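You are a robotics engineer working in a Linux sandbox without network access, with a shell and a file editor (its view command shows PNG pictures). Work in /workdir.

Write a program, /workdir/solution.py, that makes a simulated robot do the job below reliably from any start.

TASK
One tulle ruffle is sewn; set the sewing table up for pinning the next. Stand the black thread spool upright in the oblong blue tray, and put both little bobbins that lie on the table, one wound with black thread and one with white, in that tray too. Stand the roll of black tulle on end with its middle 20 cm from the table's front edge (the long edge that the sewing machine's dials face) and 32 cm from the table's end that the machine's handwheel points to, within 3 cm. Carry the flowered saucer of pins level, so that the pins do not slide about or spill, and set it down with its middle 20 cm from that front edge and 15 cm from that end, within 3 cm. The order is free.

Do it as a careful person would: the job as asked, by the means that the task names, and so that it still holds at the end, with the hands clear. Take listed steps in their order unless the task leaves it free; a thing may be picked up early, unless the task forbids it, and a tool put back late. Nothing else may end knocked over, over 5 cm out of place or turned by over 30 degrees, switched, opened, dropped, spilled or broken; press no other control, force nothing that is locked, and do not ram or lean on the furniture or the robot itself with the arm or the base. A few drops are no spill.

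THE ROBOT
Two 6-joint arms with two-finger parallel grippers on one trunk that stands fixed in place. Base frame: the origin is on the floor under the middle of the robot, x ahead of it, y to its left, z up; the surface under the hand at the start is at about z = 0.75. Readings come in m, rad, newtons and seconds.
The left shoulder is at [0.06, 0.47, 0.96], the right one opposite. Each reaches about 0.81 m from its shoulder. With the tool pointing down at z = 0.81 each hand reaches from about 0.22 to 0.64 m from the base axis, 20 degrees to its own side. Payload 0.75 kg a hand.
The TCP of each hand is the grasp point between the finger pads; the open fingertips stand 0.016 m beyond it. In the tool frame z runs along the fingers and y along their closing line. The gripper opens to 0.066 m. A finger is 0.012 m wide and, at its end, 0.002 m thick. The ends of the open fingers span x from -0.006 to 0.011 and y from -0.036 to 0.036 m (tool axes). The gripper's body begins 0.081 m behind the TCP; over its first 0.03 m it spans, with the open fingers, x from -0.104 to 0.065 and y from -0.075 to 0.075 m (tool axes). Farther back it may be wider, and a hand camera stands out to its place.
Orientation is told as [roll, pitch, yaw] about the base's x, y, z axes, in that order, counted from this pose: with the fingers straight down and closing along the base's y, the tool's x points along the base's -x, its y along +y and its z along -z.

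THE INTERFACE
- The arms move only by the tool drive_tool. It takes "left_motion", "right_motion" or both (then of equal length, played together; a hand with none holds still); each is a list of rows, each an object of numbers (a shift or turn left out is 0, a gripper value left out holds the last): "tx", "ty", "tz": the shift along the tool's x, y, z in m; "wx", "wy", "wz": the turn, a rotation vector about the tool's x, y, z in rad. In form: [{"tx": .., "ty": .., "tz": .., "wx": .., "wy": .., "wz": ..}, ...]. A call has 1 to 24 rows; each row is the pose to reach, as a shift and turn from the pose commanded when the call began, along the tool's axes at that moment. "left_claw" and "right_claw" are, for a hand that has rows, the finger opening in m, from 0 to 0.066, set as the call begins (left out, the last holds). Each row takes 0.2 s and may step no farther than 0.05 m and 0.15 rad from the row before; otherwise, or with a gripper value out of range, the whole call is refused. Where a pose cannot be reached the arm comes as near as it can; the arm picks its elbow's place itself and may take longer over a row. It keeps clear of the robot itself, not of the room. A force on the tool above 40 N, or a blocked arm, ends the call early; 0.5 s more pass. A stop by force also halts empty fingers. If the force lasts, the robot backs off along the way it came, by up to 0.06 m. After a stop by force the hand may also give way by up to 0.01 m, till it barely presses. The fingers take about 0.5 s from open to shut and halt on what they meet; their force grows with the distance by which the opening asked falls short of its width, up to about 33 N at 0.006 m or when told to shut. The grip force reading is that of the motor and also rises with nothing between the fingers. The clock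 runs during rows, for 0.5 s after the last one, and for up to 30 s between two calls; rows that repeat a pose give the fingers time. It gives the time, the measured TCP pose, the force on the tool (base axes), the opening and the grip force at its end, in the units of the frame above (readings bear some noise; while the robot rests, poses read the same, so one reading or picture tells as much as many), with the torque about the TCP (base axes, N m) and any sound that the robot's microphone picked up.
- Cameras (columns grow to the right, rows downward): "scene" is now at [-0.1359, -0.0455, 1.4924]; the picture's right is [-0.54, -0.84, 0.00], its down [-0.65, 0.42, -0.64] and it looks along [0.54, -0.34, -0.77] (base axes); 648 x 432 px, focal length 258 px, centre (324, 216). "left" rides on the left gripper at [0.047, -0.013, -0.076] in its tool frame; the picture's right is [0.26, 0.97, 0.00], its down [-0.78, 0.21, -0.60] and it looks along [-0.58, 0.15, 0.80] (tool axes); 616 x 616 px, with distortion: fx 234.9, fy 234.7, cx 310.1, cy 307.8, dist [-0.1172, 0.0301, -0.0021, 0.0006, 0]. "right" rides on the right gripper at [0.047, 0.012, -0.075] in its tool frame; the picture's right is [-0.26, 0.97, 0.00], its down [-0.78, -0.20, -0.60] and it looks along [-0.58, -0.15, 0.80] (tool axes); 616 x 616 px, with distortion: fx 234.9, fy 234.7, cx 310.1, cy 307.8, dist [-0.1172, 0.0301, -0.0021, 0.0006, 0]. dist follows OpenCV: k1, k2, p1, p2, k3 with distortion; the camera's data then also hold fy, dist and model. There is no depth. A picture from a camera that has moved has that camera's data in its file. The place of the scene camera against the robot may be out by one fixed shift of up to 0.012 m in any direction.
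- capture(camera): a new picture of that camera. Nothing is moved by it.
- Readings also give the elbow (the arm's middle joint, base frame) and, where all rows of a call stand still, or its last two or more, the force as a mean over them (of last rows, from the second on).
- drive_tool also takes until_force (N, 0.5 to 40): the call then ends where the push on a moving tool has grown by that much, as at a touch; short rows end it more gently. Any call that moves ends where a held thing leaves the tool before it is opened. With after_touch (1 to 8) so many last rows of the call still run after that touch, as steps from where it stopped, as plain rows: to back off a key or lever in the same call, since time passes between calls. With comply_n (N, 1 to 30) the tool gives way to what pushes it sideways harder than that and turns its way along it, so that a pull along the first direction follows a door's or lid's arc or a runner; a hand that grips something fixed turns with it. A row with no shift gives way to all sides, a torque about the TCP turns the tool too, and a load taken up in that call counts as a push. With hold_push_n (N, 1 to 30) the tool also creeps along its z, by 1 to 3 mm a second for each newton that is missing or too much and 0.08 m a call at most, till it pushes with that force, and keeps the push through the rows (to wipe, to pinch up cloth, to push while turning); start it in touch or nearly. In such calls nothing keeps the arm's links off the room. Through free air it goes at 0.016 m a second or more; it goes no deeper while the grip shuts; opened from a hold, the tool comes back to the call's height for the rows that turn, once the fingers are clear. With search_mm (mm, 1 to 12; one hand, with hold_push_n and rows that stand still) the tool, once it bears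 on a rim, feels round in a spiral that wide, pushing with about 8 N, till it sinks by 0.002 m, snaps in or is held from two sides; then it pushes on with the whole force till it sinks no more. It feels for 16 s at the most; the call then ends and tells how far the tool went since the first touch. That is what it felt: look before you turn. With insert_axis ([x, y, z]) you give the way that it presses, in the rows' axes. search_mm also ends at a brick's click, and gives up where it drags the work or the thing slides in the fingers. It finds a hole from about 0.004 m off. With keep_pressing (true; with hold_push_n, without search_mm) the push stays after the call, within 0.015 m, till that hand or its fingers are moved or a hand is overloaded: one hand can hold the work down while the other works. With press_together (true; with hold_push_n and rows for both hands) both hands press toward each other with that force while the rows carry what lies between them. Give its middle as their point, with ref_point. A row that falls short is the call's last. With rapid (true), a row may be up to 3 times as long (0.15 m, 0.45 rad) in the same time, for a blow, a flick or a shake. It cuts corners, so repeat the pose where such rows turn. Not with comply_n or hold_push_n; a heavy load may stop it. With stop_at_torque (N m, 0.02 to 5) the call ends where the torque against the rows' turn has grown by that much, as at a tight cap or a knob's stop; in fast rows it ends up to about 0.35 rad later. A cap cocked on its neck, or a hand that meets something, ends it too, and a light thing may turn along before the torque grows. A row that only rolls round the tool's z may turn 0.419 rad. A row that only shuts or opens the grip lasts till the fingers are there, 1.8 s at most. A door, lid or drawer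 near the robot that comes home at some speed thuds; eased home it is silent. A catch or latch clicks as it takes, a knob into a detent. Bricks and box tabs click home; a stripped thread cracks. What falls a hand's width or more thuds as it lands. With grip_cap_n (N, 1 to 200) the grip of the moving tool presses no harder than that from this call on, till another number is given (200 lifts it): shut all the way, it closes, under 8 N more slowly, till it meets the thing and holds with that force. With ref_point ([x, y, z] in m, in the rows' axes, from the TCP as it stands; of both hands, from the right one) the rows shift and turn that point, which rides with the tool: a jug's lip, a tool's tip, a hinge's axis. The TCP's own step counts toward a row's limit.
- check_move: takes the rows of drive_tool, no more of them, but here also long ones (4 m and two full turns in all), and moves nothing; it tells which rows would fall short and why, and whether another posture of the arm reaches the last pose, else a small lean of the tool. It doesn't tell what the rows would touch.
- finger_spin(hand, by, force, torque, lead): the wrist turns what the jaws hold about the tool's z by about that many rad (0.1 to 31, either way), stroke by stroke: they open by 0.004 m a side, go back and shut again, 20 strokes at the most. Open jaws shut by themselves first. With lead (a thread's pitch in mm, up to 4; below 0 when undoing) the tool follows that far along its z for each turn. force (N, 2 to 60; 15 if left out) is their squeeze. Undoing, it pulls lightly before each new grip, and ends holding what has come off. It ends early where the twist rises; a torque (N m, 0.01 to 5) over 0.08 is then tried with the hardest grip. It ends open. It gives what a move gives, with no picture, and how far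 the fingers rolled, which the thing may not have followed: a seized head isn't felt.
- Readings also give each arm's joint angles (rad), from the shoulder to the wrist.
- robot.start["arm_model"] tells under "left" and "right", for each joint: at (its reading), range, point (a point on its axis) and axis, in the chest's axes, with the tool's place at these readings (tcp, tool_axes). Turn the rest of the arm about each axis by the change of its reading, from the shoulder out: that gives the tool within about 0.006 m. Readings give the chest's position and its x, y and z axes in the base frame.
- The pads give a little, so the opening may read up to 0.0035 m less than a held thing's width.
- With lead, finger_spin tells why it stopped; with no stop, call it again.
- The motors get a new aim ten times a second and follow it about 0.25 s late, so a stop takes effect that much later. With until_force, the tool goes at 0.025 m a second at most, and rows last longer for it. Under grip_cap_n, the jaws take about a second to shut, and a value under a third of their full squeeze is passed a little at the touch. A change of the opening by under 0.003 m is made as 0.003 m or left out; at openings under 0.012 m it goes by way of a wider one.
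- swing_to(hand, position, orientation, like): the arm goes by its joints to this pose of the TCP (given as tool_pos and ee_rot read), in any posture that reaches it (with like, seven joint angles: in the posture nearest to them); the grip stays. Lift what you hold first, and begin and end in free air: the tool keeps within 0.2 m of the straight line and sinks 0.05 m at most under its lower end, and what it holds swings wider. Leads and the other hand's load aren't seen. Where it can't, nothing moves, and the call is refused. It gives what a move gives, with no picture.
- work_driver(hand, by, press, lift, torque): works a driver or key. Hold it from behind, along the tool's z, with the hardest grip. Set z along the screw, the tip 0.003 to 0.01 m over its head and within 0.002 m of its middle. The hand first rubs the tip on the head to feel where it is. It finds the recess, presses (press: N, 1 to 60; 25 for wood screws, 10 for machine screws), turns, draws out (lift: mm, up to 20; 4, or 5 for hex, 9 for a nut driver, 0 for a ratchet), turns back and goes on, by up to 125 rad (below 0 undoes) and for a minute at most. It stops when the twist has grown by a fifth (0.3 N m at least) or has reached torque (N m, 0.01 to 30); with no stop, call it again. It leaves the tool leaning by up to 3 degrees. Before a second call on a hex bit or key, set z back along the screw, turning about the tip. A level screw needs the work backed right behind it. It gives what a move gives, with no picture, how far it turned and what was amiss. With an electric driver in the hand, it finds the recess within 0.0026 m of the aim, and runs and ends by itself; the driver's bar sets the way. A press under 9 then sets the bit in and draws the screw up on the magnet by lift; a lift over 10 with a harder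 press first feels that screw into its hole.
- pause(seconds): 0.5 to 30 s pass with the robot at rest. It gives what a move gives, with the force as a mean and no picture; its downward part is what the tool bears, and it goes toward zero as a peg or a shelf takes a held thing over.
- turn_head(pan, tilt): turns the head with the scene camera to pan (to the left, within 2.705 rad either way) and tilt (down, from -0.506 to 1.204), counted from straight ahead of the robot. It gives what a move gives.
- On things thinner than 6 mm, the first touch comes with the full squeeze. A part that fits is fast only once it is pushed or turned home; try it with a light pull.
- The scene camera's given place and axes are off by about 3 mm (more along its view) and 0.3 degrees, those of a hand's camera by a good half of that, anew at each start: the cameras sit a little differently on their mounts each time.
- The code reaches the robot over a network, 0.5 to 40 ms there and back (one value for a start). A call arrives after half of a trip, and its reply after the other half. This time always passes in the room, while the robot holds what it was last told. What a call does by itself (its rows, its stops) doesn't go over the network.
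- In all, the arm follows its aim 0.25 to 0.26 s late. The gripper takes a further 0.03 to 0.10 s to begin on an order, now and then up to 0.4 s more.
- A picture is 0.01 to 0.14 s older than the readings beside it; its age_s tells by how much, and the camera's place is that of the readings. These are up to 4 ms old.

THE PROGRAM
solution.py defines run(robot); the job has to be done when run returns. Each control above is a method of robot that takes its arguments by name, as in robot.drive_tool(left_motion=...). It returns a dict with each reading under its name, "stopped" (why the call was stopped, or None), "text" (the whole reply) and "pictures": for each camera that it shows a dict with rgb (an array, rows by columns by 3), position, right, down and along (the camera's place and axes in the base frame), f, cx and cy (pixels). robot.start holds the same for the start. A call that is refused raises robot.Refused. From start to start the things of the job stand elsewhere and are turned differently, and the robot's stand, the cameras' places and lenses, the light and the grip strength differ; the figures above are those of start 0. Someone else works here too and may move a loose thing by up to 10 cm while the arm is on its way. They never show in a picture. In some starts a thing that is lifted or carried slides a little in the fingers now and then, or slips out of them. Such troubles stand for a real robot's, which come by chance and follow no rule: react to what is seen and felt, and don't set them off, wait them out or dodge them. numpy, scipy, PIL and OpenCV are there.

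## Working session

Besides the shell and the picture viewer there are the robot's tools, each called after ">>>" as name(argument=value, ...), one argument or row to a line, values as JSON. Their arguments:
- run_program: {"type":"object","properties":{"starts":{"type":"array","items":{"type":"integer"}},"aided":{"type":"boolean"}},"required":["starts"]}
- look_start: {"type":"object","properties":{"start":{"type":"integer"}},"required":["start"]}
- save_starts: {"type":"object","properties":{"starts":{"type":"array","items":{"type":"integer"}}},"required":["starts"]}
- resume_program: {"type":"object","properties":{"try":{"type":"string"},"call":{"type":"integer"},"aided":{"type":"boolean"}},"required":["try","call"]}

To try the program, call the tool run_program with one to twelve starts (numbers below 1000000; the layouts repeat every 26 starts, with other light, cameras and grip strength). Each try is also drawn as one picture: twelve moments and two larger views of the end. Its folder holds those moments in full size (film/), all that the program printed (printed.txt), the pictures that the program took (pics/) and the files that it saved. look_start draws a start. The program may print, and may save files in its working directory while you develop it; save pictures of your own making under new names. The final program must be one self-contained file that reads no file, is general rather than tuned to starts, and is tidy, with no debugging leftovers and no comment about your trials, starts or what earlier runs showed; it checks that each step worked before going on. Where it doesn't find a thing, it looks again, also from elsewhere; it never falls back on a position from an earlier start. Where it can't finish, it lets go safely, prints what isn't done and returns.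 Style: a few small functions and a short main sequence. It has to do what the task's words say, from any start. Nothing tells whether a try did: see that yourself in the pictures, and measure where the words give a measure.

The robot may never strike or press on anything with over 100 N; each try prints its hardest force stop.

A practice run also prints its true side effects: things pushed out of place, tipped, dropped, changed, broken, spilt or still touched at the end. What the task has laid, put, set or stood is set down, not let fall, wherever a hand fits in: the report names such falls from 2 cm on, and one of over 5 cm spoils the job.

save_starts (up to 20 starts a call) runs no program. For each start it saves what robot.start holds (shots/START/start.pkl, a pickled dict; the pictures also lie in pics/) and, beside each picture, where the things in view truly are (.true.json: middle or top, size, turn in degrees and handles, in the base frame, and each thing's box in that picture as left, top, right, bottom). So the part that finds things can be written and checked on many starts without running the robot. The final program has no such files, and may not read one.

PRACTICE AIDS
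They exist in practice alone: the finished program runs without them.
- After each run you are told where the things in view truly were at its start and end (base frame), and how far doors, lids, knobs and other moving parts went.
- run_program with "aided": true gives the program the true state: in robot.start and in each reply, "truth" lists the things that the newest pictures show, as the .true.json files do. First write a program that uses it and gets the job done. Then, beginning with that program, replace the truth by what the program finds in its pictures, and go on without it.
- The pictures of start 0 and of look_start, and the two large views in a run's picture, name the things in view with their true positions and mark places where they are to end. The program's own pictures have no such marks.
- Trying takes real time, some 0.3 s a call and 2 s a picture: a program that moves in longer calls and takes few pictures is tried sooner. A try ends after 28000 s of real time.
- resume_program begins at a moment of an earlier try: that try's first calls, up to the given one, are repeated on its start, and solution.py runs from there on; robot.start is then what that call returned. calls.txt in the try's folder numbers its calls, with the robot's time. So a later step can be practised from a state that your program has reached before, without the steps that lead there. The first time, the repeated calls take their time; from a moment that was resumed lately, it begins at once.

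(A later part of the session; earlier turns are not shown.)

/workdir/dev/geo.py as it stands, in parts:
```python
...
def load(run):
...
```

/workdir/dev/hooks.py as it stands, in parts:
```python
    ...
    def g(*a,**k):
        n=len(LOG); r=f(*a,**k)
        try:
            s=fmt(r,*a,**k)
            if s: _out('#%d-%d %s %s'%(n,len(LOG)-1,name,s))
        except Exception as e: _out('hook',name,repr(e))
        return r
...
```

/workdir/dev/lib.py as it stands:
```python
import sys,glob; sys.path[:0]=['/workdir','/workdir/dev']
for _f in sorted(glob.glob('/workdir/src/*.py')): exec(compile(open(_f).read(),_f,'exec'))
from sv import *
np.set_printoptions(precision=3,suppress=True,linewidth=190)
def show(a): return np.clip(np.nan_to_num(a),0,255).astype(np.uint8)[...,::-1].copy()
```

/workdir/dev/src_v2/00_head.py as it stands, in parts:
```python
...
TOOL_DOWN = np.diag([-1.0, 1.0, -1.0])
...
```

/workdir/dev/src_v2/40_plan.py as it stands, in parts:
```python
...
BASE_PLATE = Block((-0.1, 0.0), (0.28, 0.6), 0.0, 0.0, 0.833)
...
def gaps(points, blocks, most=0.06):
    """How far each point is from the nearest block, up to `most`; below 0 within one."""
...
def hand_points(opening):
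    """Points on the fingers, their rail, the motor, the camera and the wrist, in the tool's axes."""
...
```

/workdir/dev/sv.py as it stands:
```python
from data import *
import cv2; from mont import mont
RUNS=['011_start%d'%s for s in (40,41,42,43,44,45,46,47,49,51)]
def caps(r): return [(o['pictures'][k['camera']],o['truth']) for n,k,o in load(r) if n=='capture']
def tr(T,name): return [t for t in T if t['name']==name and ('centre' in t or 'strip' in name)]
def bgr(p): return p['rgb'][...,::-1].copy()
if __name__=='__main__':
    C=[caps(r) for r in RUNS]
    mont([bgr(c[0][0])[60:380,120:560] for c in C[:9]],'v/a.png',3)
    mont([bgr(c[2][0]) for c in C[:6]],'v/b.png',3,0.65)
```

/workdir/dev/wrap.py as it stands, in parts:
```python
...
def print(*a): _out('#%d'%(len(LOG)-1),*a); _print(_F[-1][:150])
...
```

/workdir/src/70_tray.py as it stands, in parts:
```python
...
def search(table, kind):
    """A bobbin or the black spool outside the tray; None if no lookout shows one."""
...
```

```bash
cd /workdir && cut -c1-200 runs/018_start62/trace.txt | grep -v "put_stance h.. c0\|watch_saucer\|follow_saucer" | head -90; cat dev/rd.py
```

```text
#3-4 survey roll [ 546 -266  910]e[2 4 0] saucer [ 716 -310  778]e[3 4 0] tray [252 104 750]
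#3-8 find_corner [ 168 -468  750] 0.0 e[-2  2  0]
#10 look l tcp[312 219 950] tray None | sK[332 176 809]e[-13  -1   5] sY[348 293 808]e[-12  -5   4] | in 
#13 look r tcp[ 313 -185  950] tray None | b[265 -74 760]e[ 6 -5 -2] b[ 388 -120  767]e[ 3 -5  5] | in 
#16 look l tcp[269  97 878] tray [245  95 750]e[-9 -2  0] | b[250 -70 769]e[-9 -1  7] | in 
#17-16 plan_transfer bobbin right h113 l8 c0.3
#22 look r tcp[248 -66 835] tray None | b[262 -72 760]e[ 3 -3 -2] | in 
#24 look r tcp[261 -69 790] tray [263  86 750]e[  9 -11   0] | b[261 -71 760]e[ 2 -2 -2] | in 
#26 look r tcp[259 -69 768] tray [279  86 750]e[ 25 -11   0] | b[260 -71 759]e[ 1 -2 -3] | in 
#17-27 pick_up w0.0189 top[4 0 8] tcp[258 -68 768]
#28 Setback: the right hand finds no room in the tray
#29-28 put_stance h108 c0.3 pos[258 -65 771]
#30-35 lower off[ 0  1 -5]
#42 look l tcp[299  81 878] tray [246  96 750]e[-8 -1  0] | b[248 -64 772]e[-10   1  10] sK[343 181 793]e[ -2   4 -12] | in 
#43-42 plan_transfer bobbin right h113 l8 c0.3
#48 look r tcp[249 -61 836] tray None | b[260 -68 761]e[ 2 -3 -1] | in 
#50 look r tcp[258 -66 789] tray [263  87 750]e[  9 -10   0] | b[259 -67 760]e[ 1 -2 -2] | in 
#52 look r tcp[258 -64 769] tray [273  87 750]e[ 19 -10   0] | b[259 -67 759]e[ 1 -2 -3] | in 
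#43-53 pick_up w0.0189 top[4 0 9] tcp[257 -64 768]
#54 Setback: the right hand finds no room in the tray
#55-54 put_stance h109 c0.3 pos[256 -61 771]
#56-60 lower off[-1  2 -3]
#67 look l tcp[290  79 878] tray [246  95 750]e[-8 -2  0] | b[246 -60 771]e[-8  0  9] | in 
#68-67 plan_transfer bobbin right h114 l8 c0.3
#73 look r tcp[245 -56 837] tray None | b[257 -63 761]e[ 3 -3 -1] | in 
#75 look r tcp[257 -61 790] tray [263  88 750]e[ 9 -9  0] | b[256 -62 759]e[ 2 -2 -3] | in 
#77 look r tcp[254 -60 766] tray [264  91 750]e[10 -6  0] | b[256 -62 759]e[ 2 -2 -3] | in 
#68-78 pick_up w0.0190 top[4 0 6] tcp[255 -58 766]
#80-79 put_stance h94 c7.7 pos[242  79 772]
#83 look r tcp[243  82 798] tray [257  96 750]e[ 3 -1  0] |  | in 
#84-83 measure_load w0.0189 top[ 4 -1  6] e[ 2 -1 -3]T1
#85-90 lower off[ 1  1 -4]
#97 look l tcp[275  91 879] tray [249  95 750]e[-9 -1  0] |  | in b[ 12 -22  22]
#98-97 plan_transfer bobbin right h47 l24 c1.9
#102 look r tcp[ 388 -118  837] tray None | b[ 385 -116  761]e[ 0 -1 -1] | in 
#104 look r tcp[ 386 -115  792] tray None | b[ 384 -114  760]e[-1  1 -2] | in 
#106 look r tcp[ 384 -114  771] tray None | b[ 384 -114  760]e[-1  1 -2] | in 
#98-107 pick_up w0.0195 top[3 0 9] tcp[ 383 -115  770]
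#109-108 put_stance h95 c8.2 pos[259 122 776]
#113 look r tcp[259 121 797] tray [259  89 750]e[ 1 -7  0] |  | in b[  8 -17  13]
#114-113 measure_load w0.0195 top[ 3 -1 10] e[ 0 -1 -4]T1
#115-120 lower off[ 0  1 -7]
#127 look l tcp[276  84 879] tray [253  91 750]e[-9 -2  0] |  | in b[ 12 -21  22] b[ 0 24 20]
#128-127 plan_transfer spool left h-22 l0 c0.0
#130 look l tcp[350 176 878] tray None | sK[339 176 809]e[-6 -1  5] sY[355 294 805]e[-5 -4  1] | in 
#132 look l tcp[344 173 838] tray [258  90 750]e[-4 -3  0] | sK[340 178 808]e[-5  1  3] sY[356 297 804]e[-4 -1 -1] | in b[ 10 -18  25] b[-3 27 22]
#134 look l tcp[345 178 793] tray [260  89 750]e[-2 -4  0] | sK[343 180 807]e[-2  3  3] | in b[-4 29 22]
#128-135 pick_up w0.0251 top[  1   0 -16] tcp[345 179 792]
#137-136 put_stance h-38 c4.3 pos[250  93 793]
#140 look l tcp[250  94 819] tray [259  94 750]e[-3  1  0] |  | in b[-4 23 19]
#141-140 measure_load w0.0243 top[-2  1 -1] e[-2  0  2]T4
#142-145 lower off[ 1 -2  2]
#150 look l tcp[279  90 880] tray [254  90 750]e[-9 -2  0] |  | in b[ 12 -22  22] s[-12   1  63]
#152 look l tcp[297 102 880] tray [255  90 750]e[-8 -2  0] |  | in b[-1 23 22] b[ 12 -22  22] s[-13   1  64]
#153-155 survey roll [ 544 -266  910]e[0 4 0] saucer [ 716 -310  778]e[3 4 0] tray [255  90 750]
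#156-155 plan_transfer roll right h-25 l8 c1.0
#159-158 find_roll [ 546 -273  908]e[ 2 -3 -2] 1.00
#161-160 find_roll [ 546 -271  908]e[ 2 -1 -2] 0.86
#163-162 find_roll None
#156-163 pick_up w0.0242 top[  2  28 -12] tcp[ 537 -298  897]
#170 Setback: something is under the roll
#171-170 put_stance h7 c0.3 pos[ 379 -208  899]
#175 Setback: something is under the roll
#180 Setback: something is under the roll
#185 Setback: something is under the roll
#190 Setback: something is under the roll
#195 Setback: something is under the roll
#200 Setback: something is under the roll
#205 Setback: something is under the roll
#206-205 put_stance h8 c0.2 pos[ 460 -402  899]
#210 Setback: something is under the roll
#211-210 put_stance h6 c0.5 pos[ 468 -400  899]
#215 Setback: something is under the roll
#216-215 put_stance h6 c0.5 pos[ 475 -398  899]
#220 Setback: something is under the roll
#221-220 put_stance h6 c0.5 pos[ 483 -394  899]
#225 Setback: something is under the roll
#226-225 put_stance h4 c0.2 pos[ 491 -423  899]
#230 Setback: something is under the roll
#231-230 put_stance h2 c0.5 pos[ 497 -422  899]
#235 Setback: something is under the roll
#236-235 put_stance h2 c0.5 pos[ 502 -420  899]
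#240 Setback: something is under the roll
#241-240 put_stance h2 c0.5 pos[ 508 -417  899]
#242-244 lower off[ 2 -1  9]
#249 look l tcp[272  84 878] tray [255  91 750]e[-8 -1  0] |  | in b[ 12 -22  22] s[-13   1  63]
#251 look l tcp[299 103 881] tray [255  90 750]e[-8 -2  0] |  | in b[-1 23 22] b[ 12 -22  22] s[-13   1  63]
#252-253 survey roll [ 474 -374  910]e[2 3 0] saucer [ 716 -310  778]e[3 4 0] tray [255  90 750]
#254-253 plan_transfer roll right h13 l0 c0.0
#257-256 find_roll [ 473 -380  907]e[ 1 -3 -3] 1.00
# usage: rd.py run a b : readings of calls a..b
import sys; sys.path[:0]=['/workdir','/workdir/dev']
from geo import *
np.set_printoptions(precision=4,suppress=True,linewidth=220)
L=load(sys.argv[1])
for i in range(int(sys.argv[2]),int(sys.argv[3])+1):
    n,k,o=L[i]
    if n=='capture':
        print(i,'cap',k['camera'],[(t['name'][6:10],np.round(np.array(t['centre'])*1e3).astype(int).tolist()) for t in o.get('truth',[]) if 'centre' in t and t['name'] in('wound bobbin','thread spool','tulle roll','flowered saucer')]); continue
    s='left' if ('left_motion' in k or k.get('hand')=='left') else 'right'
    rows=k.get(s+'_motion',[])
    print(i,n,s[0],len(rows),{a:b for a,b in k.items() if 'motion' not in a and a not in('like','orientation')},'t%.1f'%o['clock'],'pos',np.array(o[s+'_tool_pos']),'F',o[s+'_wrist_force'],'w',o[s+'_gripper_width'],'g',o[s+'_finger_force'],o['stopped'] or '')
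```

```bash
cd /workdir && python3 dev/rd.py 018_start62 160 180 | cut -c1-220; python3 dev/rd.py 018_start62 238 248 | cut -c1-220; sed -n 90,130p runs/018_start62/trace.txt | cut -c1-200; python3 - <<'E'
import sys; sys.path[:0]=['/workdir','/workdir/dev']
from geo import *
L=load('018_start61')
for i in (27,72,87): print(L[i][2]['text'][:700]); print()
L=load('018_start62')
for i in range(160,250):
    if L[i][2].get('truth'): print(i,[ (t['centre'],t['tilt']) for t in L[i][2]['truth'] if t['name']=='tulle roll'])
E
```

```text
160 cap right [(' spo', [250, 96, 781]), ('bobb', [265, 66, 760]), ('bobb', [271, 114, 760]), ('roll', [544, -270, 830]), ('ed s', [713, -314, 764]), (' spo', [360, 298, 777])]
161 drive_tool r 7 {} t331.8 pos [ 0.5376 -0.2979  0.8984] F [3.0, 0.6, 7.0] w 0.0446 g 0.0 
162 cap right [(' spo', [250, 96, 781]), ('bobb', [265, 66, 760]), ('bobb', [271, 114, 760]), ('roll', [544, -270, 830]), ('ed s', [713, -314, 764]), (' spo', [360, 298, 777])]
163 drive_tool r 6 {'grip_cap_n': 20, 'right_claw': 0.0} t333.9 pos [ 0.537  -0.2985  0.8968] F [-8.5, -4.8, 1.7] w 0.0242 g 20.4 
164 drive_tool r 6 {} t335.7 pos [ 0.5368 -0.2978  0.909 ] F [0.1, -0.5, -10.0] w 0.0242 g 19.8 
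165 drive_tool r 3 {} t336.9 pos [ 0.5372 -0.2975  0.9131] F [0.9, -1.0, -10.2] w 0.0242 g 19.5 
166 drive_tool r 19 {} t341.2 pos [ 0.3751 -0.1825  0.9138] F [13.9, 12.3, -2.3] w 0.0238 g 20.2 
167 drive_tool r 5 {} t342.7 pos [ 0.3763 -0.184   0.9111] F [7.8, 2.4, 18.9] w 0.0238 g 20.1 
168 drive_tool r 5 {} t344.3 pos [ 0.3746 -0.1845  0.911 ] F [-3.1, -11.9, 14.5] w 0.0238 g 20.4 
169 drive_tool r 1 {} t345.0 pos [ 0.3751 -0.1843  0.911 ] F [2.3, -3.1, 15.7] w 0.0238 g 20.5 
170 drive_tool r 6 {} t346.7 pos [ 0.3715 -0.1798  0.9174] F [1.8, -1.0, -10.3] w 0.0238 g 20.0 
171 drive_tool r 6 {} t348.5 pos [ 0.3783 -0.208   0.9137] F [12.9, 12.3, -2.3] w 0.0237 g 19.8 
172 drive_tool r 5 {} t350.0 pos [ 0.3826 -0.2085  0.9105] F [1.1, 1.0, 17.0] w 0.0238 g 20.5 
173 drive_tool r 4 {} t351.3 pos [ 0.3805 -0.2077  0.9104] F [-8.6, -11.7, 9.2] w 0.0237 g 20.2 
174 drive_tool r 1 {} t352.1 pos [ 0.3822 -0.208   0.9106] F [-1.5, -1.7, 16.8] w 0.0238 g 20.2 
175 drive_tool r 6 {} t353.8 pos [ 0.3792 -0.21    0.9132] F [0.0, 1.5, -10.7] w 0.0238 g 20.0 
176 drive_tool r 5 {} t355.4 pos [ 0.3902 -0.2373  0.9132] F [13.0, 11.3, -3.3] w 0.0237 g 19.9 
177 drive_tool r 5 {} t356.9 pos [ 0.3935 -0.2377  0.9101] F [3.4, 0.8, 15.2] w 0.0237 g 19.9 
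178 drive_tool r 4 {} t358.2 pos [ 0.3928 -0.2365  0.9102] F [-6.2, -7.2, 8.9] w 0.0237 g 20.1 
179 drive_tool r 1 {} t358.9 pos [ 0.3953 -0.2374  0.9101] F [7.7, 3.9, 18.3] w 0.0238 g 20.2 
180 drive_tool r 6 {} t360.6 pos [ 0.39   -0.2403  0.9137] F [0.8, -0.2, -11.6] w 0.0237 g 20.1 
238 drive_tool r 4 {} t440.6 pos [ 0.5042 -0.4195  0.9077] F [1.7, -2.0, 15.2] w 0.0238 g 20.1 
239 drive_tool r 1 {} t441.3 pos [ 0.5042 -0.4193  0.9078] F [-1.2, -2.6, 11.9] w 0.0238 g 20.0 
240 drive_tool r 6 {} t443.0 pos [ 0.5026 -0.4183  0.9152] F [0.7, -0.9, -10.8] w 0.0238 g 19.5 
241 drive_tool r 3 {} t444.2 pos [ 0.5069 -0.4145  0.9168] F [-16.1, -1.0, -2.4] w 0.0238 g 20.3 
242 drive_tool r 6 {} t445.9 pos [ 0.5101 -0.4176  0.9073] F [7.2, 1.6, 15.4] w 0.0238 g 20.2 
243 drive_tool r 4 {} t447.2 pos [ 0.5096 -0.4175  0.9073] F [11.0, -0.3, 19.6] w 0.0238 g 20.2 
244 drive_tool r 1 {} t447.9 pos [ 0.5096 -0.4174  0.9074] F [-10.5, -1.3, 7.2] w 0.0238 g 20.0 
245 drive_tool r 4 {'right_claw': 0.045} t450.3 pos [ 0.5097 -0.4174  0.9077] F [-5.4, 0.0, -2.3] w 0.045 g 0.0 
246 drive_tool r 12 {} t453.2 pos [ 0.5084 -0.4182  0.9609] F [1.2, 1.0, -8.0] w 0.045 g 0.0 
247 drive_tool r 15 {} t456.8 pos [ 0.2516 -0.5596  1.022 ] F [11.7, -4.6, 3.6] w 0.045 g 0.1 
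248 drive_tool l 24 {} t462.2 pos [0.2721 0.0841 0.8781] F [-7.0, 14.6, -1.0] w 0.0659 g 0.0 
#240 Setback: something is under the roll
#241-240 put_stance h2 c0.5 pos[ 508 -417  899]
#242-244 lower off[ 2 -1  9]
#249 look l tcp[272  84 878] tray [255  91 750]e[-8 -1  0] |  | in b[ 12 -22  22] s[-13   1  63]
#251 look l tcp[299 103 881] tray [255  90 750]e[-8 -2  0] |  | in b[-1 23 22] b[ 12 -22  22] s[-13   1  63]
#252-253 survey roll [ 474 -374  910]e[2 3 0] saucer [ 716 -310  778]e[3 4 0] tray [255  90 750]
#254-253 plan_transfer roll right h13 l0 c0.0
#257-256 find_roll [ 473 -380  907]e[ 1 -3 -3] 1.00
#259-258 find_roll [ 473 -378  908]e[ 1 -1 -2] 0.72
#261-260 find_roll [ 473 -378  908]e[ 1 -1 -2] 0.78
#263-262 find_roll None
#254-263 pick_up w0.0242 top[ 6 28 -9] tcp[ 485 -404  899]
#265-264 put_stance h22 c0.0 pos[ 383 -176  901]
#267-269 lower off[3 1 5]
#272-273 survey roll [ 374 -140  910]e[1 4 0] saucer [ 716 -310  778]e[3 4 0] tray [255  90 750]
#274-274 survey roll [ 374 -138  910]e[1 6 0] saucer [ 716 -310  778]e[3 4 0] tray [255  90 750]
#275-274 saucer_headings [45. 75.]
#279-278 find_saucer [ 708 -307  773]e[-5  7 -5] n[0.2 0.4] 0.97
#281-280 follow_saucer [ 708 -306  775]e[-5  8 -3] n[0.1 0.4] 0.82
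#283-282 follow_saucer [ 709 -306  774]e[-4  8 -4] n[0.1 0.3] 0.71
#283-282 saucer_headings [45. 75.]
#287-286 follow_saucer [ 707 -309  783]e[-4  7 -4]T3 n[ 2.9 -1.6] 0.81
#286-286 watch_saucer w0.0026 c[ 3 40 54] roll -2.5 pitch 32.7 z779 true[(0.773, 3)]
#289-288 follow_saucer [ 707 -308  789]e[-4  8 -2]T1 n[0.7 0.4] 0.80
#288-288 watch_saucer w0.0026 c[ 2 40 53] roll -2.5 pitch 32.3 z784 true[(0.777, 1)]
#291-290 follow_saucer [ 593 -307  792]e[-6  8 -3] n[-0.2  0.2] 0.77
#290-290 watch_saucer w0.0026 c[ 2 40 54] roll -2.5 pitch 32.5 z787 true[(0.781, 0)]
#293-292 follow_saucer [ 478 -309  793]e[-6 10 -3]T1 n[ 0.3 -0.1] 0.79
#292-292 watch_saucer w0.0026 c[ 3 40 57] roll -2.5 pitch 32.9 z790 true[(0.782, 1)]
#295-294 follow_saucer [ 362 -315  797]e[-6  8 -1]T2 n[-0.5  0.5] 0.74
#294-294 watch_saucer w0.0026 c[ 3 40 56] roll -2.4 pitch 32.7 z793 true[(0.784, 2)]
#297-296 follow_saucer [ 360 -313  786]e[-6 10 -4]T6 n[1.5 4.2] 0.78
#296-296 watch_saucer w0.0026 c[ 3 40 58] roll -2.7 pitch 33.2 z790 true[(0.776, 6)]
#299-298 follow_saucer [ 363 -316  788]e[-6  7 -1]T6 n[0.1 5.1] 0.76
#298-298 watch_saucer w0.0026 c[ 2 40 55] roll -2.3 pitch 32.7 z789 true[(0.775, 6)]
#301-300 follow_saucer [ 364 -314  783]e[-6 10 -2]T6 n[0.8 4.6] 0.77
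#300-300 watch_saucer w0.0026 c[ 3 40 57] roll -2.5 pitch 33.0 z786 true[(0.771, 6)]
#303-302 follow_saucer [ 361 -316  782]e[-5  7 -1]T6 n[1. 5.] 0.74
#302-302 watch_saucer w0.0026 c[ 2 40 55] roll -2.7 pitch 32.7 z784 true[(0.769, 6)]
#305-304 follow_saucer [ 362 -315  779]e[-6  9 -2]T5 n[0.4 4.3] 0.76
#304-304 watch_saucer w0.0026 c[ 3 40 57] roll -2.6 pitch 33.3 z781 true[(0.767, 5)]
clock: 55.8
left_tool_pos: [0.2502, 0.5606, 1.0214]
left_ee_rot: [-0.003, 0.002, 0.445]
left_wrist_force: [-3.5, -1.9, -1.8]
left_ft_torque: [0.01, -0.18, -0.02]
left_gripper_width: 0.066
left_finger_force: 0.0
left_joint angles: [-0.449, -0.485, 0.0, 2.162, 0.003, 1.466, -0.005]
left_elbow: [-0.018, 0.4319, 1.2533]
right_tool_pos: [0.2243, -0.0775, 0.7906]
right_ee_rot: [-0.002, -0.136, 1.775]
right_wrist_force: [2.3, 2.4, 5.9]
right_ft_torque: [-0.35, 0.07, 0.16]
right_gripper_width: 0.038
right_finger_force: 0.0
right_joint angles: [1.136, 0.476, 0.0, 1.874, 0.126, 0.686, -0.731]
right_elbow: [0.1401, -0.2969, 1.1989]
right hand out of reach, approached as far as the arm can: row 2 (row 2

clock: 147.7
left_tool_pos: [0.2238, -0.0857, 0.7783]
left_ee_rot: [0.003, -0.279, -2.105]
left_wrist_force: [1.5, -0.4, 5.4]
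left_ft_torque: [0.3, 0.04, -0.06]
left_gripper_width: 0.0391
left_finger_force: 0.1
left_joint angles: [1.211, 0.901, 0.0, 1.115, 0.262, 0.962, -1.026]
left_elbow: [0.1559, 0.2151, 1.1]
left hand out of reach, approached as far as the arm can: row 5 (row 5: the arm would meet the robot's body; short by 0.004 m and 0.0 rad)
right_tool_pos: [0.2496, -0.5615, 1.0189]
right_ee_rot: [0.002, 0.007, -0.445]
right_wrist_force: [-0.8, 0.5, 0.7]
right_ft_torque: [0.02, -0.03, 0.0]
right_gripper_width: 0.038
right_finger_force: 0.1
right_joint angles: [-0.452, -0.48, 0.0, 2.168

clock: 181.1
left_tool_pos: [0.2471, 0.5625, 1.0195]
left_ee_rot: [0.002, 0.003, 0.448]
left_wrist_force: [-3.0, -3.3, -1.2]
left_ft_torque: [0.02, -0.14, 0.07]
left_gripper_width: 0.066
left_finger_force: 0.0
left_joint angles: [-0.456, -0.49, 0.0, 2.173, -0.002, 1.464, -0.007]
left_elbow: [-0.0201, 0.4309, 1.253]
right_tool_pos: [0.2248, -0.0794, 0.7784]
right_ee_rot: [-0.004, -0.281, 1.979]
right_wrist_force: [2.5, 1.9, 5.5]
right_ft_torque: [-0.25, 0.16, 0.16]
right_gripper_width: 0.038
right_finger_force: 0.1
right_joint angles: [1.07, 0.482, 0.0, 1.951, 0.41, 0.571, -1.241]
right_elbow: [0.1519, -0.3019, 1.1981]
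right hand out of reach, approached as far as the arm can: row 4 (row 4: t

160 [([0.544, -0.27, 0.83], 0)]
161 [([0.544, -0.27, 0.83], 0)]
162 [([0.544, -0.27, 0.83], 0)]
163 [([0.547, -0.27, 0.83], 1)]
164 [([0.547, -0.269, 0.843], 1)]
165 [([0.547, -0.269, 0.847], 1)]
166 [([0.373, -0.154, 0.832], 1)]
167 [([0.372, -0.155, 0.83], 1)]
168 [([0.371, -0.155, 0.83], 1)]
169 [([0.372, -0.155, 0.83], 1)]
170 [([0.367, -0.15, 0.837], 1)]
171 [([0.37, -0.178, 0.833], 0)]
172 [([0.373, -0.179, 0.83], 1)]
173 [([0.372, -0.178, 0.83], 0)]
174 [([0.373, -0.178, 0.83], 1)]
175 [([0.369, -0.181, 0.833], 1)]
176 [([0.377, -0.209, 0.833], 1)]
177 [([0.379, -0.208, 0.831], 2)]
178 [([0.378, -0.208, 0.831], 2)]
179 [([0.38, -0.208, 0.831], 3)]
180 [([0.375, -0.211, 0.835], 3)]
181 [([0.387, -0.238, 0.835], 2)]
182 [([0.388, -0.238, 0.831], 3)]
183 [([0.388, -0.238, 0.831], 4)]
184 [([0.389, -0.238, 0.831], 4)]
185 [([0.384, -0.239, 0.837], 4)]
186 [([0.4, -0.263, 0.837], 4)]
187 [([0.402, -0.263, 0.831], 4)]
188 [([0.403, -0.263, 0.831], 5)]
189 [([0.402, -0.263, 0.831], 5)]
190 [([0.401, -0.263, 0.837], 5)]
191 [([0.415, -0.287, 0.838], 5)]
192 [([0.419, -0.288, 0.831], 3)]
193 [([0.419, -0.288, 0.831], 3)]
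194 [([0.419, -0.288, 0.831], 3)]
195 [([0.417, -0.288, 0.838], 3)]
196 [([0.427, -0.314, 0.836], 3)]
197 [([0.43, -0.315, 0.831], 4)]
198 [([0.43, -0.314, 0.831], 4)]
199 [([0.43, -0.314, 0.831], 4)]
200 [([0.427, -0.316, 0.84], 5)]
201 [([0.438, -0.342, 0.838], 5)]
202 [([0.439, -0.342, 0.832], 6)]
203 [([0.439, -0.342, 0.832], 5)]
204 [([0.439, -0.342, 0.831], 5)]
205 [([0.437, -0.343, 0.838], 6)]
206 [([0.447, -0.371, 0.841], 6)]
207 [([0.449, -0.37, 0.832], 6)]
208 [([0.448, -0.37, 0.832], 6)]
209 [([0.448, -0.37, 0.832], 6)]
210 [([0.447, -0.37, 0.84], 6)]
211 [([0.454, -0.366, 0.838], 6)]
212 [([0.455, -0.366, 0.832], 6)]
213 [([0.457, -0.366, 0.832], 7)]
214 [([0.457, -0.366, 0.832], 7)]
215 [([0.454, -0.366, 0.84], 8)]
216 [([0.46, -0.365, 0.841], 7)]
217 [([0.462, -0.365, 0.832], 8)]
218 [([0.462, -0.365, 0.832], 8)]
219 [([0.462, -0.365, 0.832], 8)]
220 [([0.459, -0.364, 0.839], 9)]
221 [([0.466, -0.362, 0.84], 9)]
222 [([0.468, -0.362, 0.833], 9)]
223 [([0.468, -0.362, 0.833], 9)]
224 [([0.468, -0.362, 0.833], 9)]
225 [([0.468, -0.362, 0.84], 10)]
226 [([0.473, -0.389, 0.839], 9)]
227 [([0.476, -0.39, 0.833], 10)]
228 [([0.477, -0.39, 0.833], 10)]
229 [([0.477, -0.39, 0.833], 10)]
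230 [([0.474, -0.39, 0.84], 11)]
231 [([0.481, -0.387, 0.842], 11)]
232 [([0.481, -0.387, 0.833], 11)]
233 [([0.481, -0.388, 0.833], 11)]
234 [([0.481, -0.388, 0.833], 11)]
235 [([0.479, -0.388, 0.84], 12)]
236 [([0.484, -0.386, 0.841], 12)]
237 [([0.485, -0.385, 0.834], 12)]
238 [([0.486, -0.385, 0.834], 12)]
239 [([0.486, -0.385, 0.834], 12)]
240 [([0.483, -0.384, 0.842], 13)]
241 [([0.487, -0.38, 0.843], 13)]
242 [([0.49, -0.382, 0.834], 14)]
243 [([0.49, -0.382, 0.834], 13)]
244 [([0.49, -0.382, 0.834], 13)]
245 [([0.489, -0.379, 0.834], 12)]
246 [([0.471, -0.376, 0.83], 1)]
247 [([0.472, -0.377, 0.83], 0)]
248 [([0.472, -0.377, 0.83], 0)]
249 [([0.472, -0.377, 0.83], 0)]
```

View /workdir/runs/018_start62/film.png

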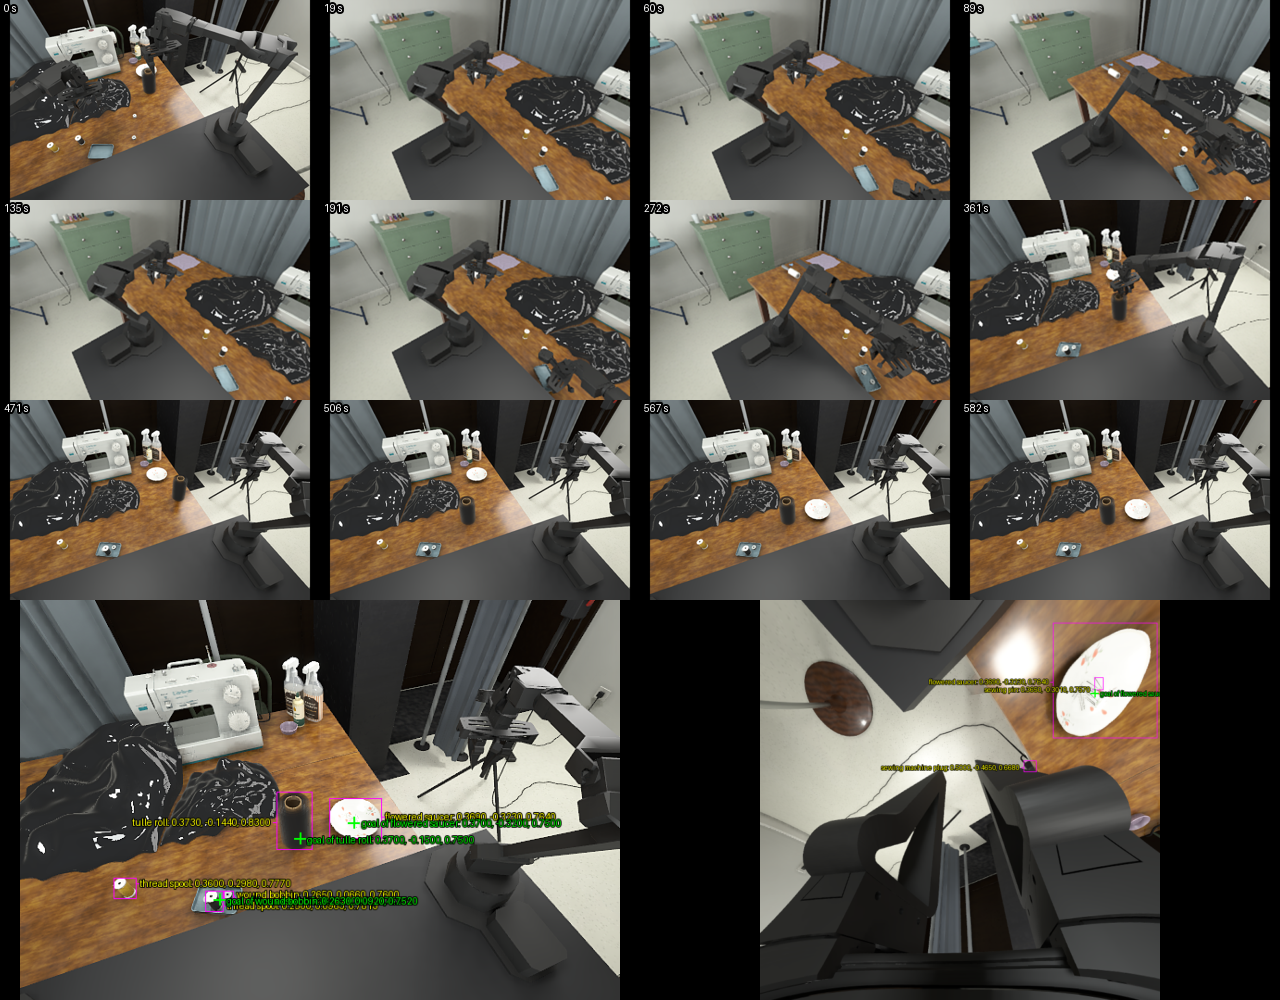

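```bash
cd /workdir && cat > dev/t23.py <<'E'
from lib import *
import re
class R: pass
for run in sys.argv[1:]:
    L=load(run); r=R(); r.start=L[0][2]
    prev={}
    best=[]
    for i,(n,k,o) in enumerate(L):
        if n!='drive_tool': continue
        s='left' if 'left_motion' in k else 'right'
        pos=np.array(o[s+'_tool_pos']); rot=Rotation.from_euler('xyz',o[s+'_ee_rot']).as_matrix()@TOOL_DOWN
        sh=hand_points(o[s+'_gripper_width']); g=gaps(pos+sh@rot.T,[BASE_PLATE]); j=g.argmin()
        m=re.search(r'out of reach.*',o['text'])
        if m: print(run,i,'STOP gap %.1f'%(g[j]*1e3),sh[j],pos+rot@sh[j],m.group(0)[45:150])
        else: best.append((round(g[j]*1e3,1),i,sh[j].round(3).tolist()))
    print(run,sorted(best)[:4])
E
python3 dev/t23.py 018_start61 018_start62 018_start53 017_start54 017_start56 017_start57 017_start59; grep -n "#19[0-9]\|#20[0-9]\|#2[1-5][0-9]" runs/018_start58/trace.txt | cut -c1-220 | tail -22
```

```text
018_start61 27 STOP gap 3.1 [-0.015  0.04  -0.04 ] [ 0.183 -0.076  0.832] n: row 2 (row 2: the arm would meet the robot's body; short by 0.006 m and 0.0 rad)
018_start61 72 STOP gap 5.6 [-0.019 -0.044 -0.055] [ 0.185 -0.066  0.836] n: row 5 (row 5: the arm would meet the robot's body; short by 0.004 m and 0.0 rad)
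018_start61 87 STOP gap 5.2 [-0.019  0.043 -0.055] [ 0.184 -0.094  0.836] n: row 4 (row 4: the arm would meet the robot's body; short by 0.005 m and 0.0 rad)
018_start61 101 STOP gap 5.6 [-0.019 -0.044 -0.055] [ 0.184 -0.066  0.837] n: row 5 (row 5: the arm would meet the robot's body; short by 0.005 m and 0.0 rad)
018_start61 116 STOP gap 4.1 [-0.019  0.043 -0.055] [ 0.184 -0.093  0.828] n: row 5 (row 5: the arm would meet the robot's body; short by 0.003 m and 0.0 rad)
018_start61 130 STOP gap 5.8 [-0.019 -0.044 -0.055] [ 0.184 -0.067  0.838] n: row 5 (row 5: the arm would meet the robot's body; short by 0.005 m and 0.0 rad)
018_start61 [(np.float64(3.4), 25, [-0.015, 0.04, -0.04]), (np.float64(7.6), 85, [-0.015, 0.04, -0.04]), (np.float64(7.6), 114, [-0.015, 0.04, -0.04]), (np.float64(11.1), 99, [-0.012, -0.038, -0.03])]
018_start62 [(np.float64(12.4), 89, [0.03, 0.075, -0.081]), (np.float64(12.7), 90, [0.03, 0.075, -0.081]), (np.float64(12.8), 91, [0.03, 0.075, -0.081]), (np.float64(13.4), 88, [0.03, 0.075, -0.081])]
018_start53 [(np.float64(21.5), 43, [0.03, -0.075, -0.081]), (np.float64(21.6), 42, [0.03, -0.075, -0.081]), (np.float64(21.7), 44, [0.03, -0.075, -0.081]), (np.float64(22.1), 41, [0.03, -0.075, -0.081])]
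017_start54 [(np.float64(13.7), 49, [0.065, 0.025, -0.076]), (np.float64(15.3), 47, [0.065, 0.025, -0.076]), (np.float64(20.4), 158, [0.065, -0.025, -0.1]), (np.float64(29.7), 45, [0.025, 0.04, -0.04])]
017_start56 [(np.float64(31.2), 81, [0.03, 0.075, -0.081]), (np.float64(31.7), 46, [-0.03, -0.075, -0.081]), (np.float64(31.7), 83, [0.03, 0.075, -0.081]), (np.float64(31.7), 84, [0.03, 0.075, -0.081])]
017_start57 [(np.float64(17.4), 25, [0.065, -0.025, -0.076]), (np.float64(19.0), 23, [0.065, -0.025, -0.076]), (np.float64(32.0), 26, [0.065, -0.025, -0.076]), (np.float64(32.3), 51, [0.065, -0.025, -0.076])]
017_start59 [(np.float64(9.9), 91, [0.055, -0.025, -0.076]), (np.float64(10.2), 95, [0.065, -0.025, -0.076]), (np.float64(11.0), 97, [0.065, 0.025, -0.076]), (np.float64(14.5), 93, [0.065, 0.025, -0.076])]
96:#202 Setback: the bobbin is not where it was
97:#206 look l tcp[409   9 881] tray [443  -6 750]e[ 7 -3  0] |  | in b[-1 28 17] b[ -3 -29  16] s[-10  -3  59]
98:#207-209 survey roll [ 430 -246  910]e[10  5  0] saucer [ 431 -417  778]e[11  4  0] tray [443  -6 750]
99:#210-210 survey roll [ 430 -246  910]e[10  5  0] saucer [ 431 -417  778]e[11  4  0] tray [443  -6 750]
100:#213 look r tcp[434 -16 878] tray [438   0 750]e[2 3 0] |  | in b[ -1 -29  16] s[-6 -2 57]
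101:#215 look r tcp[437  -5 880] tray [435  -1 750]e[-1  2  0] |  | in b[ -1 -27  14]
102:#217 look r tcp[416  -8 879] tray [440   1 750]e[4 4 0] |  | in b[ -3 -30  18] s[-9 -4 61]
103:#219 look r tcp[441   6 879] tray [436   0 750]e[0 3 0] |  | in b[  0 -28  16] s[-6 -1 58]
104:#223 look l tcp[312 220 949] tray None | sY[414 203 812]e[4 5 8] | in 
105:#226 look r tcp[ 310 -180  949] tray None |  | in 
106:#228 look r tcp[318 -60 950] tray None |  | in 
107:#230 look r tcp[ 333 -298  953] tray None |  | in 
108:#232 look r tcp[ 448 -203  946] tray None |  | in 
109:#234 look r tcp[301 -99 950] tray None |  | in 
110:#237 look l tcp[332  82 948] tray None | sY[411 197 815]e[ 1 -1 11] | in 
111:#239 look l tcp[342 328 952] tray None | b[426  82 804]e[-22  60  38] sY[414 208 807]e[ 4 10  3] sY[374 120 828]e[-36 -78  24] | in 
112:#240-239 plan_transfer bobbin left h-59 l16 c1.8
113:#243 look l tcp[428  79 836] tray [436  -5 750]e[ 0 -2  0] |  | in b[ 3 31 11]
114:#243 Setback: the bobbin is not where it was
115:#247 look l tcp[409   5 881] tray [443  -6 750]e[ 7 -3  0] |  | in b[ -3 -29  16] b[-1 27 17] s[-9 -3 59]
116:#248-250 survey roll [ 430 -246  910]e[10  5  0] saucer [ 431 -417  778]e[11  4  0] tray [443  -6 750]
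117:#251-251 survey roll [ 430 -246  910]e[10  5  0] saucer [ 431 -417  778]e[11  4  0] tray [443  -6 750]
```

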